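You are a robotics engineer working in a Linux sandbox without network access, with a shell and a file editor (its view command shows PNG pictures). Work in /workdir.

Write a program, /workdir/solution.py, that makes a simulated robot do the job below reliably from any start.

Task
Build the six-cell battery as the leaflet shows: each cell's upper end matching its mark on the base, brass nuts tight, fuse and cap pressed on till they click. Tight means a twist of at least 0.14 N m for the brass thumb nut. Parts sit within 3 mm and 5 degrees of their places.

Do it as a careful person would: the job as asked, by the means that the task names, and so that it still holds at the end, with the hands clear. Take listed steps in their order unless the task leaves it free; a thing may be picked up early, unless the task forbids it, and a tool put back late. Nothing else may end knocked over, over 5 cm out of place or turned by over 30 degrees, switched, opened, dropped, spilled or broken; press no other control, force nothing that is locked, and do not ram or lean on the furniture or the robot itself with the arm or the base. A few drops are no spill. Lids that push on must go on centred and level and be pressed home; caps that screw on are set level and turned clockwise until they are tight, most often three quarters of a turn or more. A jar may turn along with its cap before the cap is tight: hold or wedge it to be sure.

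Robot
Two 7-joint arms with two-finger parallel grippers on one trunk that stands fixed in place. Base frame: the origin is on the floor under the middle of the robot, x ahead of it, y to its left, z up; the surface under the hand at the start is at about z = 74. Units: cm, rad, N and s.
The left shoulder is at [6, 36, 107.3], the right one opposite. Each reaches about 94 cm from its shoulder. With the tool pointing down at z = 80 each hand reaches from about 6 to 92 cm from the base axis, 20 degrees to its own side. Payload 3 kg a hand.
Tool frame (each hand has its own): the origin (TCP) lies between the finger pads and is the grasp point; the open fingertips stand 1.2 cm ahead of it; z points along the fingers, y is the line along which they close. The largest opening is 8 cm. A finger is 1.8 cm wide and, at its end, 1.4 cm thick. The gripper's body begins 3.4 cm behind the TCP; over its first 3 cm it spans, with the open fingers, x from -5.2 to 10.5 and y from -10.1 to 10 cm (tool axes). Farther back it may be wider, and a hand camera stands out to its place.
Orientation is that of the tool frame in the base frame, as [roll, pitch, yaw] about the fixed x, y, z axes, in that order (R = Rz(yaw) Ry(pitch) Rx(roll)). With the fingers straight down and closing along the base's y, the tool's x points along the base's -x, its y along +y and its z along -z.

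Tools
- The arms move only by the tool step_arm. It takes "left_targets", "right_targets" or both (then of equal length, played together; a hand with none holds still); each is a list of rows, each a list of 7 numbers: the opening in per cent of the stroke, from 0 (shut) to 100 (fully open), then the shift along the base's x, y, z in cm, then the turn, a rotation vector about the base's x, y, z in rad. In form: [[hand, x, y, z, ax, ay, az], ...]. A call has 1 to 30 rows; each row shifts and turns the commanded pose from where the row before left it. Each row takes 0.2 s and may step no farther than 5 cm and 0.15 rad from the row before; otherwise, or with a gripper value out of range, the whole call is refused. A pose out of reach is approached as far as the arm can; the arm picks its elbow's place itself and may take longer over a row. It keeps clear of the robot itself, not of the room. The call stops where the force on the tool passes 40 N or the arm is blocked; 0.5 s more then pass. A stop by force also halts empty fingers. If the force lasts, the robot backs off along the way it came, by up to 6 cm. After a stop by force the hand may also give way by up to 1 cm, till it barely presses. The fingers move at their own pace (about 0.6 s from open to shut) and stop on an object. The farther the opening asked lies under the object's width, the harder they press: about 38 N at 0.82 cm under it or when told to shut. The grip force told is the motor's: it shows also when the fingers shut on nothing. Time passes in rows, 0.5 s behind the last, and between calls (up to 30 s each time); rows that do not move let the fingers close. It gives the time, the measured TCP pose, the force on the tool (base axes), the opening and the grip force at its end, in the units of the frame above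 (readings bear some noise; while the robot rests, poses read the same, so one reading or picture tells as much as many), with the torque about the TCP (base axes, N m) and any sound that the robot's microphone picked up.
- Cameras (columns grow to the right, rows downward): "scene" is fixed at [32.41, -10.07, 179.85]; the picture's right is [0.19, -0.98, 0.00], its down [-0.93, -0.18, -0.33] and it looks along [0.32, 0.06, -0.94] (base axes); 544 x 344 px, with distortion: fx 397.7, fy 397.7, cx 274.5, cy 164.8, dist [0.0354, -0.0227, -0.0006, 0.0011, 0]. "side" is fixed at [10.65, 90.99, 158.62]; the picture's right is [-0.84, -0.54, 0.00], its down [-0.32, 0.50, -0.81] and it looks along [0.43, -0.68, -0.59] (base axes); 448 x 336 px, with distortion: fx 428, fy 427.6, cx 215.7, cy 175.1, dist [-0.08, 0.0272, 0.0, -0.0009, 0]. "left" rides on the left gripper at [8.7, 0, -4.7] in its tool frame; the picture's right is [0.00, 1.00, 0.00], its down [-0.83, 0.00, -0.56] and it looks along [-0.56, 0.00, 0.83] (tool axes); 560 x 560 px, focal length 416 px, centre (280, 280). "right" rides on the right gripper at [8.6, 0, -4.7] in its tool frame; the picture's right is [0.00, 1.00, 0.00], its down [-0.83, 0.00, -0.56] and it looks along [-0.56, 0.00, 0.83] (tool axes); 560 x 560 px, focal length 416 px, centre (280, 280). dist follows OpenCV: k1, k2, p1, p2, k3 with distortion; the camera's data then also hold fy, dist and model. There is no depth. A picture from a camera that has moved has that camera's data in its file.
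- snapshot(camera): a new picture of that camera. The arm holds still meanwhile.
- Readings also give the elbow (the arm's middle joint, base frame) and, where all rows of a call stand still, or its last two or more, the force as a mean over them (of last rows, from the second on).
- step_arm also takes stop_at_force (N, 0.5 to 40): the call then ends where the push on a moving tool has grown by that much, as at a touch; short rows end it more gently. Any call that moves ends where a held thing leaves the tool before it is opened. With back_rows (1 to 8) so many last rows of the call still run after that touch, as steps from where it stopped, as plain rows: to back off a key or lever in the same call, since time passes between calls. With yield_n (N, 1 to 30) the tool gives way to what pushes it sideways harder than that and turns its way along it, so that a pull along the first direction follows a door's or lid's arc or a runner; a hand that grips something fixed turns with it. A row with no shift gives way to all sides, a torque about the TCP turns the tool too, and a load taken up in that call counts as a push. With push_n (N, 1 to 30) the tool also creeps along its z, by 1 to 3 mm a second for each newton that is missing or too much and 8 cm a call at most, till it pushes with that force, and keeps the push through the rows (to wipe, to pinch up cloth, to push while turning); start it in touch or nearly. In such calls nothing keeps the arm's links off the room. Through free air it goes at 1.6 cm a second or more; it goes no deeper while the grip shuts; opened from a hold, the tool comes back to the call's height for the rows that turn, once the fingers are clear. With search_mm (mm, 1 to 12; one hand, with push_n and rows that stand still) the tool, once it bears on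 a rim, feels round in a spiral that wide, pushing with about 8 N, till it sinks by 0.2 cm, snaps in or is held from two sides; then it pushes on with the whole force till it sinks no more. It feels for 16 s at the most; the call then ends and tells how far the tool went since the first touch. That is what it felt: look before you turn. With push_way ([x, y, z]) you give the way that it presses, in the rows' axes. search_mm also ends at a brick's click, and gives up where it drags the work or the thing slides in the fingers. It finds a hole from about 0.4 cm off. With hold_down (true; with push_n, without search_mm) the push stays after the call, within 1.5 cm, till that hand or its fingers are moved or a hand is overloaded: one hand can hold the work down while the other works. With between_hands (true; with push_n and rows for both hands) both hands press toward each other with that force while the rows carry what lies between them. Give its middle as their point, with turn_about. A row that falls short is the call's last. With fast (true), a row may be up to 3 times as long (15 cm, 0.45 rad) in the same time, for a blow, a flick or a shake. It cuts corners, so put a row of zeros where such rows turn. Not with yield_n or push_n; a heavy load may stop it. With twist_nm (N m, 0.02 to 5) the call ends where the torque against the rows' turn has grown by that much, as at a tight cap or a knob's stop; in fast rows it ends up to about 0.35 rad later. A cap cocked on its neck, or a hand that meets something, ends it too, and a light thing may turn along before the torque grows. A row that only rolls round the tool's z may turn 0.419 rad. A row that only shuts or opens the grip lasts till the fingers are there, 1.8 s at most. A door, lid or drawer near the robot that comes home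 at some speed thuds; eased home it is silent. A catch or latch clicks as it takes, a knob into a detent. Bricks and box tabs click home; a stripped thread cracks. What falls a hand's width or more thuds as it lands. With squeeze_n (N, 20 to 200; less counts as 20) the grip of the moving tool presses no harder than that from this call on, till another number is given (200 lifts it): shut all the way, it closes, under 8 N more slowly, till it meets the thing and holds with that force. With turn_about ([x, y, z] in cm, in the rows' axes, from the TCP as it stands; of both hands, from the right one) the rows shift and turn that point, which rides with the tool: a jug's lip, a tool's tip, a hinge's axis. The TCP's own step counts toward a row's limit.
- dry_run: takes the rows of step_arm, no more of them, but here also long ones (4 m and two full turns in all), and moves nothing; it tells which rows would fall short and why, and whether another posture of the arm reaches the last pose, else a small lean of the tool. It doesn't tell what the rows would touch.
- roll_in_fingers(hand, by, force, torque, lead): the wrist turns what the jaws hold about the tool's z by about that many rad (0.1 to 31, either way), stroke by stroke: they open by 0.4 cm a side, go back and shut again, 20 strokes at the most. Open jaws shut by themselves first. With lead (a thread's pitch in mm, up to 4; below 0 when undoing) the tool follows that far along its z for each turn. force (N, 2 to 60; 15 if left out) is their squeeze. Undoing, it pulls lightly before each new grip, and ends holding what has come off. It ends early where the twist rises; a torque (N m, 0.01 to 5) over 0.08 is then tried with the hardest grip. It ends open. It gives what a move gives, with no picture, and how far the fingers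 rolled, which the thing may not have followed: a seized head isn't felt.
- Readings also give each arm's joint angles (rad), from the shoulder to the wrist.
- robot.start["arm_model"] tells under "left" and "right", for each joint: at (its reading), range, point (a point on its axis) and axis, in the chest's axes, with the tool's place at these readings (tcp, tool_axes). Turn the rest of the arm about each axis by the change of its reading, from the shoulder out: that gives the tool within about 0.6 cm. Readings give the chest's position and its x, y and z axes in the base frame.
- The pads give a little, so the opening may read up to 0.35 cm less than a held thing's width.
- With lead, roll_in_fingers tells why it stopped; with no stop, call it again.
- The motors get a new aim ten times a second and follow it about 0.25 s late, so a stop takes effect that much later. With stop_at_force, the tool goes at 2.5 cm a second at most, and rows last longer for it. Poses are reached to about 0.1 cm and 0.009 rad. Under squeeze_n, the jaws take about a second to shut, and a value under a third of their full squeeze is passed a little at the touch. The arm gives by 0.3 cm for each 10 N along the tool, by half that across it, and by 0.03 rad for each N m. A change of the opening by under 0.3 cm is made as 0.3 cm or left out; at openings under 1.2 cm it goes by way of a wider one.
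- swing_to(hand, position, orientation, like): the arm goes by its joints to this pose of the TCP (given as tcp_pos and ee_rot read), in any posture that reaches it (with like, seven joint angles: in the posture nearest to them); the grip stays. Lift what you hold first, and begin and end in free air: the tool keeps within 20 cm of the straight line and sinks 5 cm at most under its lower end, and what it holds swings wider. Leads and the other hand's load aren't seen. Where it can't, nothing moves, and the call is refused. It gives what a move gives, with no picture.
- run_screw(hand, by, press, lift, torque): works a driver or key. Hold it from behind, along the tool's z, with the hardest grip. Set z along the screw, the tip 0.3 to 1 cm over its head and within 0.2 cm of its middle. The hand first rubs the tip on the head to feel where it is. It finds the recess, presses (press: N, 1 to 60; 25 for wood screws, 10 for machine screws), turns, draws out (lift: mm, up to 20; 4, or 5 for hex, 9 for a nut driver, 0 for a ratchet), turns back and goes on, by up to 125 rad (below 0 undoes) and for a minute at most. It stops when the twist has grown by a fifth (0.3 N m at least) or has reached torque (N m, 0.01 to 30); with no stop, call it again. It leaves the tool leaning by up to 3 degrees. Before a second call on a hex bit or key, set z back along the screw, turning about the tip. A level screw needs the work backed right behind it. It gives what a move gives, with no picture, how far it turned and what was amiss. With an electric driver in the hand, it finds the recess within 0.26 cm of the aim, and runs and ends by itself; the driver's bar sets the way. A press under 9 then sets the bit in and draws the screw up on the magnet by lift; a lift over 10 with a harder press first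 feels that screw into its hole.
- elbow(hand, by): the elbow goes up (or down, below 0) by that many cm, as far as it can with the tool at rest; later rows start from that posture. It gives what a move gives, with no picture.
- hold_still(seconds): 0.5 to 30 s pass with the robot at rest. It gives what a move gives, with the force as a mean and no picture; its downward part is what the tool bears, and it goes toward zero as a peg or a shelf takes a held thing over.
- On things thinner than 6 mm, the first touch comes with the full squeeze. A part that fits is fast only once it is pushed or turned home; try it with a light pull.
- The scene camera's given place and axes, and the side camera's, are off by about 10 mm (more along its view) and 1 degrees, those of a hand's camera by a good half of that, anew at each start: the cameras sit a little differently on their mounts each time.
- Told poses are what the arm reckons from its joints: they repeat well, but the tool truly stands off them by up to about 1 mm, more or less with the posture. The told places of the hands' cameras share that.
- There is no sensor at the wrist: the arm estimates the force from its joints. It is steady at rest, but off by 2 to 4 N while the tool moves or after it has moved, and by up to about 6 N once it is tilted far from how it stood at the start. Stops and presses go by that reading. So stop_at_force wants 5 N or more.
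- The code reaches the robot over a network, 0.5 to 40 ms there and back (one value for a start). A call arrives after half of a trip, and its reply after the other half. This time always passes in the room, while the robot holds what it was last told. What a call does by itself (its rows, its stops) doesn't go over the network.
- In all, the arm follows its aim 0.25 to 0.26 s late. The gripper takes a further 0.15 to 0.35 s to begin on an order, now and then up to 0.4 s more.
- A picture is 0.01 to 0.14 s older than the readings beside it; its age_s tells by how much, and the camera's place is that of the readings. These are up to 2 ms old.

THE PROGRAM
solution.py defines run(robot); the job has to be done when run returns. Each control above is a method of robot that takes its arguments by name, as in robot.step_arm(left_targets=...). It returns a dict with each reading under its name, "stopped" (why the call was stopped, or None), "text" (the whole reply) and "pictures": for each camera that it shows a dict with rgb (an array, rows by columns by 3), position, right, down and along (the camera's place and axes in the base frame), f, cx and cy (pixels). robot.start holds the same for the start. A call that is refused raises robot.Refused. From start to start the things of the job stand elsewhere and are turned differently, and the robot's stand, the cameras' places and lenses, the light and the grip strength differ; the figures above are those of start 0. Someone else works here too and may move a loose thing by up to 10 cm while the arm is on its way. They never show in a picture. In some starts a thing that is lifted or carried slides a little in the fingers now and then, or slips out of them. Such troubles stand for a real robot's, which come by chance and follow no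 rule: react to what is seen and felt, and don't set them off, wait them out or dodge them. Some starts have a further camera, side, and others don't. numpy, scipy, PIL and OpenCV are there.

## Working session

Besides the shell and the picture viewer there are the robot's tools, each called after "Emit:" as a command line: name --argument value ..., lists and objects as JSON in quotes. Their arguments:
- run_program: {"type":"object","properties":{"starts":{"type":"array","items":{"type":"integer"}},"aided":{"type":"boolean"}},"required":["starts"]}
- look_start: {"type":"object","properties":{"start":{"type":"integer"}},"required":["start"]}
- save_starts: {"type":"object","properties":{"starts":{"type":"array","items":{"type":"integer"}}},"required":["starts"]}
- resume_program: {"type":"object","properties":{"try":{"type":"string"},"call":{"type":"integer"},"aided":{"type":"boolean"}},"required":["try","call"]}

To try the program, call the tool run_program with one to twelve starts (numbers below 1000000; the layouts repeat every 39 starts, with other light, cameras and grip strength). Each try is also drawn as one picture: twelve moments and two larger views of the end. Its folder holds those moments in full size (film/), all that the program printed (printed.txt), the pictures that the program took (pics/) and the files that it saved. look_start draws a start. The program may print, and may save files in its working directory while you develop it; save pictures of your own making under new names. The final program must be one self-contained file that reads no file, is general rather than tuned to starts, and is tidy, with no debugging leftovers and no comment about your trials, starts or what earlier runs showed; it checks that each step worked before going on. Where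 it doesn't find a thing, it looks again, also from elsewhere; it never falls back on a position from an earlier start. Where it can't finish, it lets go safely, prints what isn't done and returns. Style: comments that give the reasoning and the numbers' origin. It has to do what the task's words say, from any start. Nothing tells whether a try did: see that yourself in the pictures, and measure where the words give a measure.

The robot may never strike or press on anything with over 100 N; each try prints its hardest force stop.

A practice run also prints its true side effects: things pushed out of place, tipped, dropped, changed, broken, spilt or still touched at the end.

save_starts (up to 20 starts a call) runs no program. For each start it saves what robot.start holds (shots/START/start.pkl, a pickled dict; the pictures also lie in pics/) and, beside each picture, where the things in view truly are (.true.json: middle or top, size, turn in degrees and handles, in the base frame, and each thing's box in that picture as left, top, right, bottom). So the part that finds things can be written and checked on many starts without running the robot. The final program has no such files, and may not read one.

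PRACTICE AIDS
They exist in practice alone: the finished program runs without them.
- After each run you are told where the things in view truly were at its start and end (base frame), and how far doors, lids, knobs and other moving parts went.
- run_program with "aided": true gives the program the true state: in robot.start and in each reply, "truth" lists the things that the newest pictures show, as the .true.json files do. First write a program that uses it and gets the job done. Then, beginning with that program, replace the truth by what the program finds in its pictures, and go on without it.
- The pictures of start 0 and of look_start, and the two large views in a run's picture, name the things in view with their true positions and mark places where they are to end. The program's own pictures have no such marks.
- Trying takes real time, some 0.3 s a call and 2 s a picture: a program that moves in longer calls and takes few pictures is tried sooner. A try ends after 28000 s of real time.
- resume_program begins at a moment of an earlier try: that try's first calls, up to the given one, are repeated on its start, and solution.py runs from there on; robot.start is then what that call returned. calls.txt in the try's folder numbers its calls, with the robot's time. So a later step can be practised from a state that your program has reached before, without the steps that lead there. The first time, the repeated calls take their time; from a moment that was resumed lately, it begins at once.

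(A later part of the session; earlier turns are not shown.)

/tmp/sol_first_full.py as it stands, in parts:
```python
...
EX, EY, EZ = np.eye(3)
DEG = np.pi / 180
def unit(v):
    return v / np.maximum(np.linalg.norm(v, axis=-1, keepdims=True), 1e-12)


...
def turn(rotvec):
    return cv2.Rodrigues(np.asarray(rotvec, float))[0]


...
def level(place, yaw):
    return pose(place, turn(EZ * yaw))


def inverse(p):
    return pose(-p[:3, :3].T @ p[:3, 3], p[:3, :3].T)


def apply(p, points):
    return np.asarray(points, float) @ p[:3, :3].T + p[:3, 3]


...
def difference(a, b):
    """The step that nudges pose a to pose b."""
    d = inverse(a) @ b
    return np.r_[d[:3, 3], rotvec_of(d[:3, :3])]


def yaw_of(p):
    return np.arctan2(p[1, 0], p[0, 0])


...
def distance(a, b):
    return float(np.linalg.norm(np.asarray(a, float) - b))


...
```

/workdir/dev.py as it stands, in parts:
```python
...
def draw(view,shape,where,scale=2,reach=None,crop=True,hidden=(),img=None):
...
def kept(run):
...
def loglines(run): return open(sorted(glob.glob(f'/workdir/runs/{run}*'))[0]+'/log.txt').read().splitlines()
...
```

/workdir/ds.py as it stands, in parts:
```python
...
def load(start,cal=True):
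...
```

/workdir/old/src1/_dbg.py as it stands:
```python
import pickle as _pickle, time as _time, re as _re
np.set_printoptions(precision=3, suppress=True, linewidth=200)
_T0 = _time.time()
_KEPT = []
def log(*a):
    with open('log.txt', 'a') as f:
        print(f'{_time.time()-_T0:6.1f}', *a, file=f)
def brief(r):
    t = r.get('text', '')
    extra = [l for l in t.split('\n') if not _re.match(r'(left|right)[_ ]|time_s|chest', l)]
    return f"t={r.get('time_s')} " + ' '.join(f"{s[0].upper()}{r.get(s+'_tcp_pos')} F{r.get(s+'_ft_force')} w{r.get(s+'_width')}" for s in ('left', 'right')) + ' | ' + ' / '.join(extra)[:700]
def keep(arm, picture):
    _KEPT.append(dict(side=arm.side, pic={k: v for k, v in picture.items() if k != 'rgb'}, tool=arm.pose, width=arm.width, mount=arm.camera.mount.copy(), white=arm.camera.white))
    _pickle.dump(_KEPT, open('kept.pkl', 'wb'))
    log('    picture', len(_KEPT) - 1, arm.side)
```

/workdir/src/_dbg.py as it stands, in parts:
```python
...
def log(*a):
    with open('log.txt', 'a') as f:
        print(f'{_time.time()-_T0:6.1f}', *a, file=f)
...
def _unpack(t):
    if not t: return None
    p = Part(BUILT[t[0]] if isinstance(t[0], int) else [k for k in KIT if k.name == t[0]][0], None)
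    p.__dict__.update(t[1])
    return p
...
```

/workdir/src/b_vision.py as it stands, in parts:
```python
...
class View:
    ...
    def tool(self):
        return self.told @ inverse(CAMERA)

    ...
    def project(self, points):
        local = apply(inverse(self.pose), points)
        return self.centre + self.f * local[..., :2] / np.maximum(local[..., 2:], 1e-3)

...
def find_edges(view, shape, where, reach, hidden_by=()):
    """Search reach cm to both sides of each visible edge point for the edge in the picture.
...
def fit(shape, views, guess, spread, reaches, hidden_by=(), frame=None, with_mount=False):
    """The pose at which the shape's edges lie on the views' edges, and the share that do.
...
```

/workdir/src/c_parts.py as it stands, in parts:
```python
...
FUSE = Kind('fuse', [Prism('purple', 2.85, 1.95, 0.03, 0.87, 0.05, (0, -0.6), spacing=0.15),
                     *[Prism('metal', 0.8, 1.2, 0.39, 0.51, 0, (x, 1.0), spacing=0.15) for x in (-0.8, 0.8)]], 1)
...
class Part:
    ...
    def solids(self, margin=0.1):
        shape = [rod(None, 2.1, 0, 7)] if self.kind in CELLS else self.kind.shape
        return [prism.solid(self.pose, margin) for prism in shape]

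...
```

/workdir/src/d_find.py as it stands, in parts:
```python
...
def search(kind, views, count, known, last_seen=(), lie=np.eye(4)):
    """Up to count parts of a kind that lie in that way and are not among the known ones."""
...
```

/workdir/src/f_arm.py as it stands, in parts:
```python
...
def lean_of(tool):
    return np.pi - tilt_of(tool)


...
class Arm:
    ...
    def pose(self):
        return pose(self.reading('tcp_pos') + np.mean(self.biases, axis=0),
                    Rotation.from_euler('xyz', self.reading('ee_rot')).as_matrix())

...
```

```bash
cd /workdir; for r in 57 66; do ./ls_ 036_start$r 130 | grep -E "(INSPECT|TAKE|GRIP|HELD|DOWN|IN ).*" | awk '/INSPECT nut/{n++} n>=1' | awk '/INSPECT (fuse|cap)/{exit} {print}' | cut -c8- | awk '/HELD/{h++; if(h>5)next} /TAKE/{h=0} /^IN /{next} {print}' | tail -32; echo; done
```

```text
INSPECT nut 0.65 [75.613 -6.203 74.27 ] 1 [-0.022 -0.179  0.241  0.005  0.016 -0.   ]
TAKE right nut 0.7 cost 0.0 lean 1 True [-0.075 -0.058 -0.    -0.     0.    -0.   ]
GRIP 1.91 1.95
HELD nut 0.8 0 [ 0.041 -0.041 -0.002 -0.     0.    -0.   ]
HELD nut 0.71 0 [-0.006  0.006 -0.002 -0.     0.     0.   ]
HELD nut 0.77 0 [ 0.001 -0.001 -0.001 -0.     0.     0.   ]
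HELD nut 0.71 0 [-0.002  0.002  0.01  -0.     0.     0.   ]
HELD nut 0.71 0 [ 0.002 -0.002 -0.    -0.     0.     0.   ]
DOWN nut [42.027  5.932 74.   ] 60
INSPECT nut 0.49 [41.982  5.948 74.164] 2 [-0.01   0.047  0.164 -0.024  0.033 -0.   ]
TAKE right nut 0.59 cost 0.0 lean 0 True [ 0.075  0.07   0.     0.    -0.     0.   ]
GRIP 1.91 1.95
HELD nut 0.76 0 [ 0.025 -0.044  0.126  0.    -0.    -0.   ]
HELD nut 0.7 0 [-0.005  0.009 -0.001  0.    -0.    -0.   ]
HELD nut 0.76 0 [-0.001  0.001 -0.001  0.    -0.    -0.   ]
HELD nut 0.84 0 [ 0.001 -0.002  0.004  0.    -0.    -0.   ]
INSPECT nut 0.77 [ 63.549 -28.112  74.387] 11 [-0.069 -0.083  0.21   0.055  0.028 -0.009]
TAKE right nut 0.72 cost 0.4 lean 11 True [-0.013 -0.146  0.03   0.     0.     0.   ]
GRIP 1.88 1.95
HELD nut 0.68 0 [ 0.054 -0.015 -0.04  -0.     0.     0.   ]
HELD nut 0.6 0 [-0.009  0.003 -0.013  0.     0.     0.   ]
HELD nut 0.65 0 [-0.004  0.001 -0.002  0.     0.     0.   ]
HELD nut 0.73 0 [ 0.002 -0.     0.012  0.    -0.     0.   ]
HELD nut 0.68 0 [ 0.008 -0.002  0.005  0.    -0.     0.   ]
DOWN nut [42.022  5.95  74.   ] 30
INSPECT nut 0.61 [41.929  6.133 74.155] 1 [0.012 0.205 0.155 0.008 0.007 0.   ]
TAKE right nut 0.59 cost 0.0 lean 0 True [ 0.014  0.004  0.     0.    -0.     0.   ]
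GRIP 1.91 1.95
HELD nut 0.73 0 [ 0.037 -0.021  0.105  0.    -0.     0.   ]
HELD nut 0.66 0 [-0.005  0.002 -0.001  0.    -0.    -0.   ]
HELD nut 0.7 0 [ 0.005 -0.003  0.     0.    -0.    -0.   ]
HELD nut 0.65 0 [ 0.001 -0.001  0.006  0.    -0.    -0.   ]

DOWN TO 8.81
INSPECT cover 0.93 [63.134 22.831 75.403] 1 [ 0.096  0.048 -0.093  0.005 -0.009 -0.   ]
TAKE left cover 0.91 cost 0.0 lean 1 True [-0.015 -0.039  0.001 -0.    -0.    -0.   ]
GRIP 3.11 3.2
HELD cover 0.89 1 [-0.074 -0.008  0.045 -0.    -0.004  0.006]
HELD cover 0.9 1 [-0.008 -0.011 -0.01  -0.001  0.002 -0.002]
HELD cover 0.93 1 [ 0.    -0.002 -0.001 -0.002 -0.    -0.   ]
HELD cover 0.81 1 [ 0.004 -0.004 -0.022 -0.002  0.003 -0.001]
DOWN TO 9.02
INSPECT nut 0.81 [40.    -2.036 74.014] 1 [ 0.026 -0.001  0.014  0.01   0.02  -0.   ]
TAKE right nut 0.68 cost 0.0 lean 0 True [-0.031  0.015  0.     0.    -0.     0.   ]
GRIP 1.88 1.95
HELD nut 0.86 0 [-0.01   0.017  0.089 -0.    -0.    -0.   ]
HELD nut 0.78 0 [-0.01   0.017 -0.002 -0.    -0.    -0.   ]
HELD nut 0.76 0 [-0.001  0.001  0.    -0.    -0.     0.   ]
HELD nut 0.8 0 [ 0.001 -0.001 -0.002 -0.    -0.     0.   ]
INSPECT nut 0.62 [ 61.922 -18.395  74.853] 1 [-0.117 -0.05   0.263 -0.043  0.025 -0.   ]
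TAKE right nut 0.66 cost 0.0 lean 1 True [ 0.007 -0.155 -0.001 -0.     0.    -0.   ]
GRIP 1.88 1.95
HELD nut 0.79 0 [-0.027  0.016 -0.029 -0.     0.    -0.   ]
HELD nut 0.72 0 [-0.016  0.009 -0.001 -0.     0.    -0.   ]
HELD nut 0.72 0 [ 0.001 -0.001  0.001 -0.     0.    -0.   ]
HELD nut 0.76 0 [ 0.004 -0.002 -0.    -0.     0.    -0.   ]
HELD nut 0.75 0 [ 0.003 -0.002 -0.    -0.     0.    -0.   ]
DOWN nut [47.888 -3.98  74.   ] 30
INSPECT nut 0.79 [47.99  -3.628 74.236] 2 [ 0.265  0.253  0.236  0.03  -0.004  0.   ]
TAKE left nut 0.67 cost 0.0 lean 0 True [-0.021  0.016  0.     0.     0.    -0.   ]
GRIP 1.88 1.95
HELD nut 0.75 0 [-0.035  0.02   0.128 -0.     0.     0.   ]
HELD nut 0.74 0 [ 0.003 -0.002  0.002 -0.     0.    -0.   ]
HELD nut 0.75 0 [-0.001  0.001 -0.002 -0.     0.    -0.   ]
HELD nut 0.63 0 [ 0.006 -0.003  0.031 -0.     0.    -0.   ]
```

```bash
cd /workdir; cat > zstat.py <<'E'
import sys,glob,re,numpy as np,collections
allk=collections.defaultdict(list)
for d in sorted(glob.glob('/workdir/runs/'+sys.argv[1]+'*')):
    side=None; R=collections.defaultdict(lambda:collections.defaultdict(list))
    for l in open(d+'/log.txt'):
        w=l.split()
        if len(w)>3 and w[1]=='picture': side=w[3]
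        m=re.search(r'INSPECT (\w+).*?\[([^\]]*)\] (\d+)',l)
        if m and int(m[3])<3:
            z=float(m[2].split()[2])-74; z-=min((0,.6,1.4),key=lambda s:abs(z-.1-s)) if m[1] not in('nut',) else min((0,.6),key=lambda s:abs(z-.15-s))
            if abs(z)<.4: R[side][m[1][:2]].append(z)
        m=re.search(r'LOCATE \d \S+ \S+ \[([^\]]*)\]',l)
        if m:
            z=float(m[1].split()[2])-74
            if abs(z)>.008: R[side]['L'].append(z)
    print(d[-2:],' || '.join(s[0]+' '+' '.join(f'{k}{np.median(v):+.2f}' for k,v in sorted(R[s].items())) for s in ('left','right')))
    for s in R:
        for k,v in R[s].items(): allk[k].append(np.median(v)-np.median(R[s]['L'] or [0]))
print({k:(round(np.mean(v),2),round(np.std(v),2)) for k,v in allk.items()})
E
python3 zstat.py 036
```

```text
55 l L+0.25 bl+0.19 li+0.18 nu+0.31 pl-0.18 || r L-0.18 mi-0.08 pl+0.07
56 l L+0.08 ba-0.01 bl-0.02 co+0.06 fu+0.01 gr+0.02 li+0.08 mi+0.10 nu+0.03 pl+0.05 || r L+0.01 ca+0.08 fu+0.10 mi+0.10 pl+0.09
57 l L-0.01 bl+0.03 ca-0.03 co+0.11 fu-0.05 gr+0.13 li-0.00 mi-0.01 pl-0.04 || r L+0.05 fu+0.28 mi+0.24 nu+0.16 pl+0.11
58 l L+0.02 bl-0.03 co+0.05 fu-0.05 gr+0.04 li-0.02 nu+0.01 pl+0.09 || r L-0.05 ca-0.07 mi-0.05 pl-0.06
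59 l L+0.08 ca+0.09 co+0.12 gr+0.11 nu+0.08 pl+0.18 || r L+0.02 fu-0.05 mi-0.01 nu+0.00 pl+0.02
61 l L+0.07 ba-0.02 bl+0.10 ca+0.13 co-0.01 nu+0.08 pl+0.07 || r L+0.03 co-0.12 fu-0.05 gr-0.12 li-0.01 mi+0.03 nu-0.08 pl+0.08
63 l L+0.14 ba+0.05 bl+0.03 ca+0.09 co+0.14 fu+0.09 li+0.08 nu+0.12 pl+0.22 || r L+0.10 co+0.05 gr+0.02 mi+0.12 nu+0.10 pl+0.09
64 l L-0.02 bl-0.01 ca+0.11 co+0.01 pl+0.03 || r L+0.06 ca+0.05 fu-0.01 li+0.08 mi+0.07 nu+0.10 pl+0.09
65 l L+0.10 bl+0.13 ca+0.25 co+0.11 fu+0.04 nu+0.10 pl+0.19 || r L+0.14 fu+0.20 li+0.18 mi+0.23 pl+0.23
66 l L+0.13 co+0.07 fu+0.15 li+0.00 mi+0.32 nu+0.24 pl+0.14 || r L+0.11 co+0.13 mi+0.13 nu+0.10 pl+0.12
67 l L-0.05 bl-0.02 || r li-0.16 pl+0.12Traceback (most recent call last):
  File "/workdir/zstat.py", line 18, in <module>
    for k,v in R[s].items(): allk[k].append(np.median(v)-np.median(R[s]['L'] or [0]))
               ~~~~~~~~~~^^
RuntimeError: dictionary changed size during iteration
```

```bash
cd /workdir; cat > tfuse.py <<'E'
from tlying2 import *
ims=[]
for r in (56,57,58,59,61,63,64,65,68):
    run=f'036_start{r}'; L=loglines(run); V=kept(run); d=sorted(glob.glob(f'/workdir/runs/{run}*'))[0]
    i0=[i for i,l in enumerate(L) if 'PUT' in l and 'fuse' in l and 'None' not in l][0]
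    n=[l.split()[2] for l in L[:i0] if 'STATE' in l][-1]
    S=pickle.load(open(f'{d}/state{n}.pkl','rb')); A=[a for a in S['arms'] if a['load']][0]; held=A['held']
    last=None; out=[]; 
    for l in L[i0:]:
        w=l.split()
        if w[1]=='picture': last=int(w[2])
        if w[1]=='PUT': aim=l.split('fuse')[-1].split(')')[0]
        if w[1]=='AT': pic=last
        if w[1]=='IN':
            v=V[pic]; pads=v.tool@pose((0,0,.6)); up=(v.tool@held)[:3,2]; ac=unit(np.cross(pads[:3,1],up)); fr=pose(pads[:3,3],np.column_stack([ac,np.cross(up,ac),up]))
            o=[]
            for sw in (0.001,0.1):
                best=None
                for s0 in (0,.1,-.1)[:1 if sw<.01 else 3]:
                    g=v.tool@pose((0,0,.6),turn(s0*EY))@pose((0,0,-.6))@held
                    w_,sh=fit(FUSE.shape[:1],[v],g,[.002,.05,.2,.001,sw,.02],(.3,.15,.07,.04),(),fr)
                    if best is None or sh>best[0]: best=(sh,w_)
                sh,w_=best
                tip=apply(inverse(v.tool@held)@w_,(0,1.6,.45))-(0,1.6,.45); o.append((round(sh,2),round(tip[2],2),round(difference(v.tool@held,w_)[3]/DEG,1)))
            sign=np.sign(up@np.cross(v.tool[:3,1],EZ))
            out.append(f"{aim}) IN{w[2]} {o[0][0]} {o[1][0]} dtip {sign*(o[1][1]-o[0][1]):+.2f} sw {o[1][2]}")
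            if len(out)==1: ims.append(cv2.resize(draw(v,FUSE.shape[:1],w_,2,crop=False)[700:1060,380:740],(300,300)))
        if w[1]=='SEEN': break
    print(r,' | '.join(out))
cv2.imwrite('tmp/a.png',np.vstack([np.hstack(ims[:5]),np.hstack(ims[5:]+[ims[0]*0])]))
E
python3 tfuse.py
```

```text
56  (0, 0) IN10.83 0.64 0.7 dtip +0.18 sw 3.6
57  (0, 0) IN11.21 0.35 0.65 dtip -0.37 sw -8.2 |  (0, 0) IN11.21 0.44 0.8 dtip -0.39 sw -8.5 |  (0.09, 0) IN11.22 0.48 0.83 dtip -0.45 sw -8.7 |  (-0.09, 0) IN10.48 0.44 0.83 dtip -0.44 sw -8.5
58  (0, 0) IN10.97 0.52 0.61 dtip -0.55 sw -10.5
59  (0, 0) IN11.44 0.74 0.9 dtip -0.01 sw -0.6 |  (0, 0) IN11.43 0.7 0.82 dtip +0.06 sw 1.2 |  (0.09, 0) IN11.44 0.7 0.76 dtip +0.05 sw 1.2 |  (-0.09, 0) IN11.44 0.69 0.9 dtip -0.01 sw -0.6 |  (0.18, 0) IN11.47 0.87 0.94 dtip +0.06 sw 1.4 |  (-0.18, 0) IN10.87 0.71 0.91 dtip -0.02 sw -0.7
61  (0, 0) IN11.02 0.58 0.69 dtip +0.54 sw 10.8
63  (0, 0) IN11.52 0.56 0.93 dtip -0.33 sw -6.8 |  (0, 0) IN11.14 0.56 0.92 dtip -0.04 sw -1.1 |  (0.09, 0) IN11.13 0.92 0.92 dtip +0.00 sw 0.1 |  (-0.09, 0) IN11.13 0.36 0.91 dtip -0.05 sw -1.2 |  (0.18, 0) IN11.13 0.92 0.93 dtip -0.36 sw -7.1 |  (-0.18, 0) IN10.53 0.89 0.93 dtip -0.37 sw -7.2
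64  (0, 0) IN10.55 0.71 0.91 dtip -0.49 sw -9.3
65  (0, 0) IN10.8 0.61 0.82 dtip -0.44 sw -8.3
68  (0, 0) IN10.9 0.53 0.68 dtip -0.36 sw -6.9
```

View /workdir/tmp/a.png

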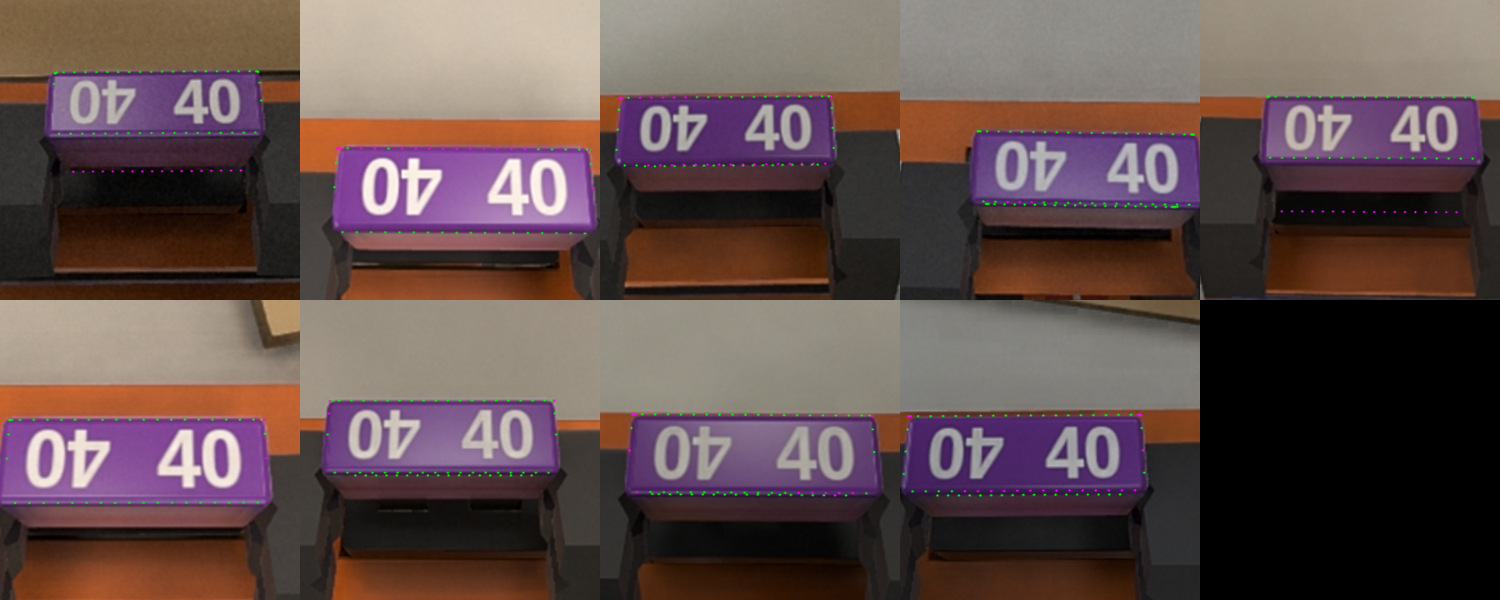

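```bash
cd /workdir; cat > tfuse.py <<'E'
from tlying2 import *
ims=[]
for r in (56,57,58,59,61,63,64,65,68):
    run=f'036_start{r}'; L=loglines(run); V=kept(run); d=sorted(glob.glob(f'/workdir/runs/{run}*'))[0]
    i0=[i for i,l in enumerate(L) if 'PUT' in l and 'fuse' in l and 'None' not in l][0]
    n=[l.split()[2] for l in L[:i0] if 'STATE' in l][-1]
    S=pickle.load(open(f'{d}/state{n}.pkl','rb')); A=[a for a in S['arms'] if a['load']][0]; held=A['held']
    bat=_unpack(S['battery'])
    P=[]
    for l in L[i0:]:
        w=l.split()
        if w[1]=='picture': P.append(int(w[2]))
        if w[1]=='AT': break
    v=V[P[3]]; pads=v.tool@pose((0,0,.6)); up=(v.tool@held)[:3,2]; ac=unit(np.cross(pads[:3,1],up)); fr=pose(pads[:3,3],np.column_stack([ac,np.cross(up,ac),up]))
    w_,sh=fit(FUSE.shape[:1],[v],v.tool@held,[.002,.05,.2,.001,.001,.02],(.3,.15,.07,.04),(),fr)
    f=find_edges(v,FUSE.shape[:1],w_,0.15); sc=v.f/distance(v.pose[:3,3],w_[:3,3]); o=[]
    for y,z in ((-1.575,.03),(-1.575,.87),(.375,.87)):
        m=(abs(f[:,1]-y)<.02)&(abs(f[:,2]-z)<.02); o.append(round(np.median(f[m,8]*np.sign(f[m,6]))/sc,3) if m.any() else None)
    hid=Part(FUSE,w_).solids(); vs=[V[P[0]],V[P[1]],v]
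    for u in vs: u.solids+=Part(FUSE,u.tool@held).solids()
    g=level((*bat.pose[:2,3],74),yaw_of(bat.pose)); top=[p for p in bat.kind.shape if p.high>8.9]; res=[]
    for shape,views,sp in ((top,vs,[.6,.6,.001,1e-4,1e-4,.06]),(top,vs[2:],[.6,.6,.001,1e-4,1e-4,.06]),(top,vs,[.6,.6,.3,1e-4,1e-4,.06])):
        b,s=fit(shape,views,g,sp,(.6,.3,.15,.07,.05),(),g@pose((0,0,9))); res.append(b)
    t=[apply(b,(3.2,0,10.5)) for b in res]; ax=np.cross(v.tool[:3,1],EZ)
    print(r,v.side,'edges',o,'head',np.round(inverse(v.tool)@w_,2)[:3,3],'lean',round(lean_of(v.tool)/DEG),'one-view',round((t[1]-t[0])@ax,2),'freez',round((t[2]-t[0])@ax,2),round(res[2][2,3],2))
    u=vs[0]; im=draw(u,top,res[0],3,crop=False); c=(u.project(t[0])*3).astype(int); ims.append(cv2.resize(im[max(c[1]-200,0):c[1]+200,max(c[0]-260,0):c[0]+260],(390,300)))
cv2.imwrite('tmp/a.png',np.vstack([np.hstack(ims[:3]),np.hstack(ims[3:6]),np.hstack(ims[6:])]))
E
python3 tfuse.py
```

```text
Traceback (most recent call last):
  File "/workdir/tfuse.py", line 8, in <module>
    bat=_unpack(S['battery'])
        ^^^^^^^
NameError: name '_unpack' is not defined
```

View /workdir/tmp/a.png

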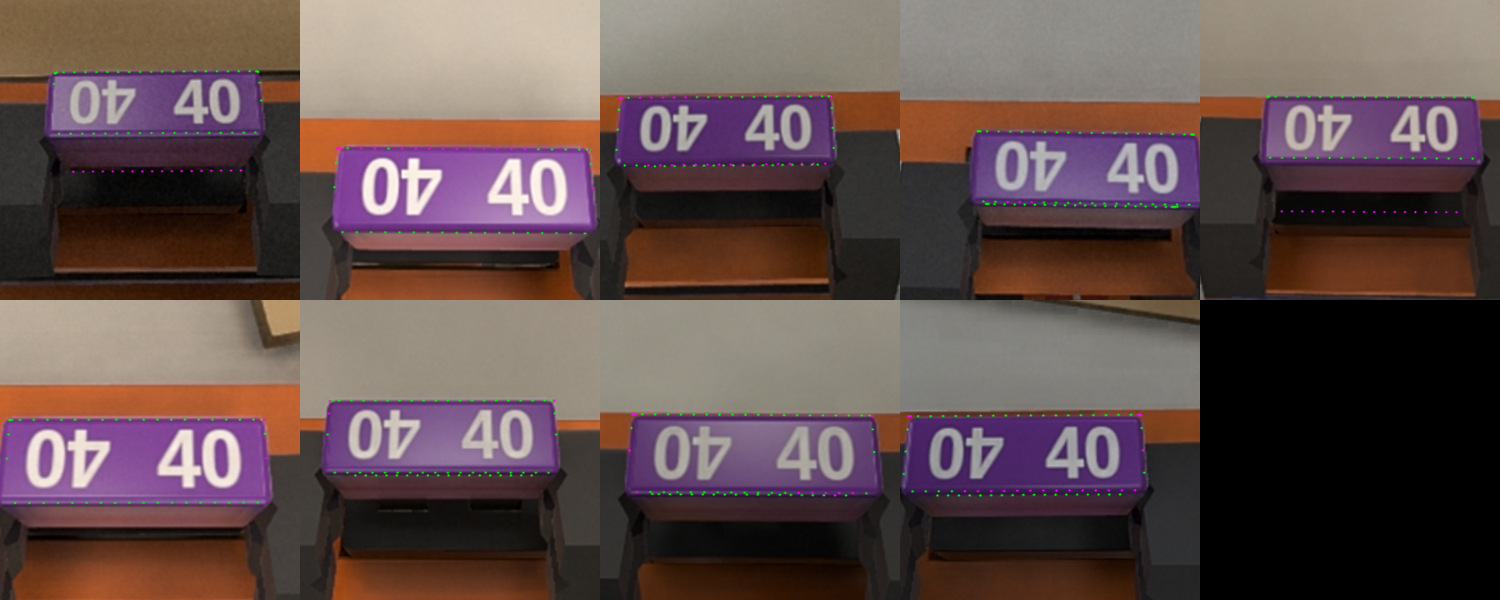

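```bash
cd /workdir; echo "unpack=_unpack" >> tlying2.py; sed -i 's/bat=_unpack/bat=unpack/' tfuse.py; python3 tfuse.py
```

```text
56 left edges [np.float64(-0.004), np.float64(0.02), np.float64(0.043)] head [-0.07  0.02  1.7 ] lean 67 one-view -0.02 freez 0.02 74.06
57 left edges [np.float64(0.057), np.float64(-0.01), np.float64(-0.14)] head [-0.1  0.   1.8] lean 64 one-view 0.01 freez 0.02 74.11
58 left edges [np.float64(-0.002), np.float64(-0.064), np.float64(0.032)] head [-0.04  0.    1.83] lean 67 one-view -0.02 freez 0.01 74.04
59 right edges [np.float64(0.023), np.float64(-0.031), np.float64(-0.001)] head [-0.37  0.01  2.21] lean 61 one-view 0.0 freez 0.01 74.08
61 right edges [np.float64(-0.001), np.float64(-0.083), np.float64(0.027)] head [-0.12  0.03  1.65] lean 67 one-view -0.01 freez -0.0 74.0
63 left edges [np.float64(0.033), np.float64(-0.018), np.float64(-0.013)] head [0.02 0.02 1.78] lean 62 one-view 0.01 freez 0.02 74.1
64 right edges [np.float64(-0.011), np.float64(-0.082), np.float64(0.021)] head [-0.13  0.02  1.69] lean 69 one-view 0.02 freez 0.01 74.06
65 left edges [np.float64(0.006), np.float64(-0.003), np.float64(0.075)] head [-0.09 -0.    1.7 ] lean 67 one-view 0.01 freez 0.04 74.13
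68 left edges [np.float64(0.006), np.float64(-0.003), np.float64(0.069)] head [-0.03 -0.02  1.7 ] lean 67 one-view -0.0 freez 0.01 74.07
```

```bash
cd /workdir && wc -l src/*.py && cat src/a_geometry.py src/b_vision.py
```

```text
    75 src/_dbg.py
    83 src/a_geometry.py
   324 src/b_vision.py
   113 src/c_parts.py
   168 src/d_find.py
    96 src/e_room.py
   254 src/f_arm.py
   379 src/g_plan.py
   283 src/h_job.py
   364 src/i_build.py
    12 src/z_run.py
  2151 total
import copy
import itertools

import cv2
import numpy as np
from scipy.spatial import ConvexHull, cKDTree
from scipy.spatial.transform import Rotation

# ---------------------------------------------------------------------------
# Geometry. Lengths are in cm, angles in rad, poses are 4 x 4 matrices.
# ---------------------------------------------------------------------------

EX, EY, EZ = np.eye(3)
DEG = np.pi / 180


def unit(v):
    return v / np.maximum(np.linalg.norm(v, axis=-1, keepdims=True), 1e-12)


def wrap(angle):
    return (angle + np.pi) % (2 * np.pi) - np.pi


def turn(rotvec):
    return cv2.Rodrigues(np.asarray(rotvec, float))[0]


def rotvec_of(axes):
    return Rotation.from_matrix(axes).as_rotvec()


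def pose(place=(0, 0, 0), axes=None):
    result = np.eye(4)
    result[:3, 3] = place
    if axes is not None:
        result[:3, :3] = axes
    return result


def level(place, yaw):
    return pose(place, turn(EZ * yaw))


def inverse(p):
    return pose(-p[:3, :3].T @ p[:3, 3], p[:3, :3].T)


def apply(p, points):
    return np.asarray(points, float) @ p[:3, :3].T + p[:3, 3]


def shifted(p, shift):
    return pose(p[:3, 3] + shift, p[:3, :3])


def at_height(p, z):
    return shifted(p, EZ * (z - p[2, 3]))


def nudged(p, step):
    """The pose moved by step = (shift, rotation vector), in its own axes."""
    return p @ pose(step[:3], turn(step[3:]))


def difference(a, b):
    """The step that nudges pose a to pose b."""
    d = inverse(a) @ b
    return np.r_[d[:3, 3], rotvec_of(d[:3, :3])]


def yaw_of(p):
    return np.arctan2(p[1, 0], p[0, 0])


def tilt_of(p):
    return np.arccos(np.clip(p[2, 2], -1, 1))


def distance(a, b):
    return float(np.linalg.norm(np.asarray(a, float) - b))


# ---------------------------------------------------------------------------
# Pictures and colours
# ---------------------------------------------------------------------------

# Each paint: hue (degrees, middle and half width), range of saturation and range of
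# brightness, all after dividing by the table top's colour as the same camera sees it.
PAINTS = {
    'orange': ((23, 8), (0.58, 1.1), (0.25, 9)),
    'red': ((0, 11), (0.48, 1.1), (0.15, 9)),
    'brass': ((41, 12), (0.52, 1.1), (0.20, 9)),
    'green': ((133, 27), (0.28, 1.1), (0.12, 9)),
    'blue': ((220, 12), (0.42, 1.1), (0.18, 9)),
    'purple': ((272, 18), (0.28, 1.1), (0.18, 9)),
    'wood': ((37, 11), (0.22, 0.60), (0.20, 9)),
    'black': (None, (-1, 0.40), (-1, 0.42)),
    'grey': ((220, 40), (0.05, 0.22), (0.50, 9)),
    'metal': (None, (-1, 0.25), (0.30, 9)),
    'table': (None, (-1, 0.12), (0.62, 1.4)),
}


def ramp(value, low, high, soft):
    """1 well inside low..high, 0 well outside, one half on the limits."""
    return np.clip(np.minimum(value - low, high - value) / soft + 0.5, 0, 1)


def likeness(colours, paint):
    """How much balanced colours (an array of rows x columns x 3) look like a paint."""
    hue, saturation, value = np.moveaxis(cv2.cvtColor(colours, cv2.COLOR_RGB2HSV), -1, 0)
    hues, saturations, values = PAINTS[paint]
    result = ramp(saturation, *saturations, 0.06) * ramp(value, *values, 0.1)
    if hues:
        result *= ramp((hue - hues[0] + 180) % 360 - 180, -hues[1], hues[1], 5)
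    return result


# A hand camera's told pose in its tool's frame: the mean over many starts' readings.
CAMERA = pose((8.572, 0, -4.748), turn(-0.5975 * EY) @ turn(np.pi / 2 * EZ))


def table_colour(images):
    """The commonest bright colour: the table top, which fills most of any view from above."""
    pixels = np.log(np.concatenate([rgb[::8, ::8].reshape(-1, 3) for rgb in images]) + 1.0)
    bright = pixels[pixels.mean(1) > np.percentile(pixels.mean(1), 40)]
    colour = np.median(bright, axis=0)
    for _ in range(4):
        colour = np.median(bright[np.ptp(bright - colour, axis=1) < 0.15], axis=0)
    return np.exp(colour).astype(np.float32)


class Camera:
    """What is learnt about a hand camera: its mount's error and its idea of white."""

    def __init__(self):
        self.mount = np.eye(4)
        self.white = np.full(3, 160, np.float32)
        self.calibrated = False


class View:
    """A hand camera's picture, its told pose, and its pose after the mount's correction."""

    def __init__(self, picture, camera, solids=()):
        axes = np.column_stack([picture[k] for k in ('right', 'down', 'along')])
        self.told = pose(picture['position'], Rotation.from_matrix(axes).as_matrix())
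        self.camera = camera
        self.f = picture['f']
        # The told centre counts from the picture's corner, arrays from the first pixel's middle.
        self.centre = np.array([picture['cx'], picture['cy']]) - 0.5
        self.rgb = picture['rgb']
        self.size = np.array(self.rgb.shape[1::-1])
        self.solids = list(solids)

    @property
    def tool(self):
        return self.told @ inverse(CAMERA)

    @property
    def pose(self):
        return self.told @ self.camera.mount

    def project(self, points):
        local = apply(inverse(self.pose), points)
        return self.centre + self.f * local[..., :2] / np.maximum(local[..., 2:], 1e-3)

    def ray(self, pixels):
        xy = (np.asarray(pixels, float) - self.centre) / self.f
        return unit(np.concatenate([xy, np.ones_like(xy[..., :1])], -1) @ self.pose[:3, :3].T)

    def inside(self, pixels, margin=2):
        return np.all((pixels > margin) & (pixels < self.size - 1 - margin), axis=-1)

    def colours(self, pixels):
        """Balanced colours at an array (rows x columns x 2) of pixel places."""
        return cv2.remap(self.rgb, pixels.astype(np.float32), None, cv2.INTER_LINEAR,
                         borderMode=cv2.BORDER_REPLICATE) / self.camera.white

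    def sees(self, points, solids=()):
        """Which points lie in the picture with no finger, nor any of solids, in front."""
        free = self.inside(self.project(points))
        for solid in [*self.solids, *solids]:
            free &= ~blocks(solid, points, self.pose[:3, 3])
        return free


# ---------------------------------------------------------------------------
# Shapes: every part is a few upright prisms, with rims (holes, prints) on top or underneath
# ---------------------------------------------------------------------------

def outline(length, width, radius=0.0, at=(0, 0), spacing=0.25):
    """Points round a rectangle with rounded corners, and the outward normals there."""
    points, normals = [], []
    half = np.array([length, width]) / 2 - radius
    for k, corner in enumerate([(1, 1), (-1, 1), (-1, -1), (1, -1)]):
        count = max(int(radius * np.pi / 2 / spacing), 3) if radius else 0
        for angle in (k + (np.arange(count) + 0.5) / max(count, 1)) * np.pi / 2:
            normal = np.array([np.cos(angle), np.sin(angle)])
            points.append(half * corner + radius * normal)
            normals.append(normal)
        normal = np.round([-np.sin(k * np.pi / 2), np.cos(k * np.pi / 2)])
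        along = np.array([-normal[1], normal[0]])
        span = 2 * half[k % 2]
        count = max(int(span / spacing), 2) if span > 1e-6 else 0
        for s in (np.arange(count) + 0.5) / max(count, 1) * span:
            points.append(half * corner + radius * normal + s * along)
            normals.append(normal)
    return np.array(points) + at, np.array(normals)


def circle(diameter, at=(0, 0)):
    return outline(diameter, diameter, diameter / 2, at, spacing=min(0.2, diameter / 6))


class Prism:
    def __init__(self, paint, length, width, low, high, radius=0.0, at=(0, 0), rims=(),
                 spacing=0.25, under=()):
        self.paint, self.low, self.high, self.radius = paint, low, high, radius
        self.rims, self.under = rims, under
        self.points, self.normals = outline(length, width, radius, at, spacing)
        self.spacing = spacing
        self.corners = at + np.array([(1, 1), (-1, 1), (-1, -1), (1, -1)]) * (
            np.array([length, width]) / 2 - radius)
        # For hiding what is behind it, eight sides are near enough to any outline.
        sides = np.array([(np.cos(a), np.sin(a), 0) for a in np.arange(8) * np.pi / 4])
        self.planes = np.vstack([sides, EZ, -EZ])
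        self.offsets = np.r_[(self.corners @ sides[:, :2].T).max(0) + radius, high, -low]

    def moved(self, x, z):
        other = copy.copy(self)
        other.low, other.high = self.low + z, self.high + z
        other.points, other.corners = self.points + (x, 0), self.corners + (x, 0)
        other.rims, other.under = [(points + (x, 0), normals) for points, normals in self.rims], ()
        other.offsets = self.offsets + self.planes @ (x, 0, z)
        return other

    def faces(self, spacing):
        """Rows of (point, outward normal) all over the prism, but not within its rims."""
        def within(xy, points, normals, margin):
            return np.all(xy @ normals.T < np.sum(points * normals, axis=1) + margin, axis=1)

        def spread(low, high):
            count = int((high - low) / spacing) + 1
            return low + (np.arange(count) + 0.5) / count * (high - low)

        xy = np.array(list(itertools.product(*map(spread, self.points.min(0), self.points.max(0)))))
        xy = xy[within(xy, self.points, self.normals, -0.05)]
        for rim in self.rims:
            xy = xy[~within(xy, *rim, 0.1)]
        rows = [np.c_[xy, np.tile([z, 0, 0, up], (len(xy), 1))] for z, up in ((self.high, 1), (self.low, -1))]
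        side = np.c_[self.points, self.normals][::max(int(spacing / self.spacing), 1)]
        rows += [np.insert(side, (2, 4), (z, 0), axis=1) for z in spread(self.low, self.high)]
        return np.vstack(rows)

    def solid(self, where, margin=0.0):
        planes = self.planes @ where[:3, :3].T
        return planes, self.offsets + planes @ where[:3, 3] + margin

    def edges(self, eye):
        """Rows of (point, tangent, way into the painted face, 1 if on the silhouette)."""
        rows = []

        def add(xy, z, normals, inward, outer):
            n = np.c_[normals, np.zeros(len(xy))]
            rows.append(np.c_[xy, np.full(len(xy), z), np.cross(EZ, n), inward(n),
                              np.broadcast_to(outer, len(xy))])

        facing = np.sum(self.normals * (eye[:2] - self.points), axis=1) > 0
        for z, out, rims in ((self.high, 1, self.rims), (self.low, -1, self.under)):
            if (eye[2] - z) * out > 0:
                add(self.points, z, self.normals, lambda n: -n, ~facing)
                for points, normals in rims:
                    add(points, z, normals, lambda n: n, 0)
            else:
                add(self.points[facing], z, self.normals[facing], lambda n: 0 * n - out * EZ, 1)
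        # The two upright lines where the sides turn away from the eye.
        way = self.corners - eye[:2]
        reach = np.linalg.norm(way, axis=1)
        heights = np.arange(self.low + 0.15, self.high - 0.1, 0.25)
        if reach.min() > self.radius + 0.3 and len(heights) > 2 and facing.any():
            ahead = np.arctan2(*way.mean(0)[::-1])
            bearing = wrap(np.arctan2(way[:, 1], way[:, 0]) - ahead)
            for side in (1, -1):
                grazing = side * bearing + np.arcsin(self.radius / reach)
                k = grazing.argmax()
                angle = ahead + side * (grazing[k] + np.pi / 2)
                normal = np.array([np.cos(angle), np.sin(angle), 0])
                foot = self.corners[k] + self.radius * normal[:2]
                rows.append(np.array([[*foot, z, *EZ, *-normal, 1] for z in heights]))
        return np.vstack(rows)


def rod(paint, diameter, low, high, at=(0, 0), rims=(), spacing=0.2, under=()):
    return Prism(paint, diameter, diameter, low, high, diameter / 2, at, rims, spacing, under)


def blocks(solid, points, eye):
    """Which of the sight lines from points to the eye pass through a convex solid."""
    planes, offsets = solid
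    room = offsets - points @ planes.T
    rate = (eye - points) @ planes.T
    when = room / np.where(np.abs(rate) < 1e-9, 1e-9, rate)
    enter = np.where(rate < -1e-9, when, 0).max(-1)
    leave = np.where(rate >= -1e-9, when, 1).min(-1)
    return np.maximum(enter, 0) < np.minimum(leave, 1)


# ---------------------------------------------------------------------------
# Fitting a shape's edges to pictures
# ---------------------------------------------------------------------------

def find_edges(view, shape, where, reach, hidden_by=()):
    """Search reach cm to both sides of each visible edge point for the edge in the picture.

    Returns rows of (point in the shape's frame, pixel found, normal in the picture,
    weight, offset from the expected pixel)."""
    eye = apply(inverse(where), view.pose[:3, 3])
    own = [prism.solid(where, -0.04) for prism in shape]
    found = [np.zeros((0, 9))]
    for k, prism in enumerate(shape):
        if prism.paint is None:
            continue
        edges = prism.edges(eye)
        edges = edges[view.sees(apply(where, edges[:, :3]), [*own[:k], *own[k + 1:], *hidden_by])]
        if not len(edges):
            continue
        pixel, ahead, inner = (view.project(apply(where, edges[:, :3] + 0.01 * step))
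                               for step in (0, edges[:, 3:6], edges[:, 6:9]))
        tangent = unit(ahead - pixel)
        normal = np.c_[tangent[:, 1], -tangent[:, 0]]
        normal *= -np.sign(np.sum(normal * (inner - pixel), axis=1, keepdims=True))
        scale = view.f / np.linalg.norm(edges[:, :3] - eye, axis=1).mean()
        span = max(reach * scale, 2.0)
        # Half-pixel steps along the normal; three lines side by side lessen the grain.
        steps = np.arange(-int(2 * span) - 6, int(2 * span) + 7) / 2
        lines = (pixel[:, None, None] + normal[:, None, None] * steps[:, None, None]
                 + tangent[:, None, None] * np.array([-1, 0, 1])[:, None])
        profile = view.colours(lines.reshape(len(pixel), -1, 2))
        profile = profile.reshape(len(pixel), -1, 3, 3).mean(2)
        painted = cv2.blur(likeness(profile, prism.paint), (3, 1))
        # The square root lets an edge between two dark colours count as well.
        soft = cv2.GaussianBlur(np.sqrt(profile + 0.02), (5, 1), 1.0)
        slope = np.linalg.norm(soft[:, 7:-5] - soft[:, 5:-7], axis=2)
        within, beyond = painted[:, 2:-10], painted[:, 10:-2]
        score = (np.sqrt(slope) * (0.1 + within) * (1 - 0.8 * beyond * edges[:, 9:])
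                 * np.exp(-0.5 * (steps[6:-6] / span) ** 2))
        peak = (slope[:, 1:-1] >= slope[:, :-2]) & (slope[:, 1:-1] >= slope[:, 2:])
        best = (score[:, 1:-1] * peak).argmax(1) + 1
        row = np.arange(len(best))
        before, top, after = (slope[row, best + i] for i in (-1, 0, 1))
        offset = steps[6 + best] + np.clip(
            0.25 * (after - before) / np.maximum(2 * top - before - after, 1e-6), -0.5, 0.5)
        weight = (np.clip((top - 0.012) / 0.06, 0, 1) * (0.1 + 0.9 * within[row, best])
                  * peak[row, best - 1])
        pixel = pixel + normal * offset[:, None]
        found.append(np.c_[edges[:, :3], pixel, normal, weight * view.inside(pixel), offset])
    return np.vstack(found)


def edge_equations(view, where, found):
    """Misses in pixels, and their derivatives by a nudge of the shape and of the camera."""
    to_camera = inverse(view.pose) @ where
    local = apply(to_camera, found[:, :3])
    flat = local[:, :2] / local[:, 2:]
    normal = found[:, 5:7]
    miss = np.sum((view.centre + view.f * flat - found[:, 3:5]) * normal, axis=1)
    by_point = view.f / local[:, 2:] * np.c_[normal, -np.sum(normal * flat, axis=1)]
    in_shape = by_point @ to_camera[:3, :3]
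    return (miss, np.c_[in_shape, np.cross(found[:, :3], in_shape)],
            -np.c_[by_point, np.cross(local, by_point)])


def fit(shape, views, guess, spread, reaches, hidden_by=(), frame=None, with_mount=False):
    """The pose at which the shape's edges lie on the views' edges, and the share that do.

    spread tells how far the guess may be off along and about the axes of frame (or its own).
    with_mount also corrects the camera's mount, which all the views share."""
    where, camera = guess, views[0].camera
    seen_from = np.eye(4) if frame is None else inverse(frame) @ guess
    carry = np.eye(12)
    carry[:3, :3] = carry[3:6, 3:6] = seen_from[:3, :3]
    carry[:3, 3:6] = np.cross(seen_from[:3, 3], seen_from[:3, :3].T).T
    free = 12 if with_mount else 6
    # The mount is told to be off by some 6 mm, more along its view, and 0.6 degrees.
    prior = ((carry.T / np.r_[spread, 0.6, 0.6, 1.0, [0.012] * 3] ** 2) @ carry)[:free, :free]
    for reach in reaches:
        found = [find_edges(view, shape, where, reach, hidden_by) for view in views]
        for _ in range(4):
            parts = [edge_equations(view, where, f) for view, f in zip(views, found)]
            miss, by_shape, by_camera = (np.concatenate(p) for p in zip(*parts))
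            weight = np.concatenate(found)[:, 7]
            if weight.sum() < 5:
                return guess, 0.0
            # Cauchy weights, as wide as the better half of the misses.
            width = max(np.median(np.abs(miss[weight > 0.5 * weight.max()])) * 1.5, 0.4)
            weight = weight / (width ** 2 + miss ** 2) / 4
            slopes = np.c_[by_shape, by_camera][:, :free]
            off = np.r_[difference(guess, where), difference(np.eye(4), camera.mount)][:free]
            step = -np.linalg.solve((slopes.T * weight) @ slopes + prior, slopes.T @ (weight * miss) + prior @ off)
            where = nudged(where, step[:6])
            if with_mount:
                camera.mount = nudged(camera.mount, step[6:])
    return where, float(np.mean((np.abs(miss) < 1.0) & (np.concatenate(found)[:, 7] > 0.25)))
```

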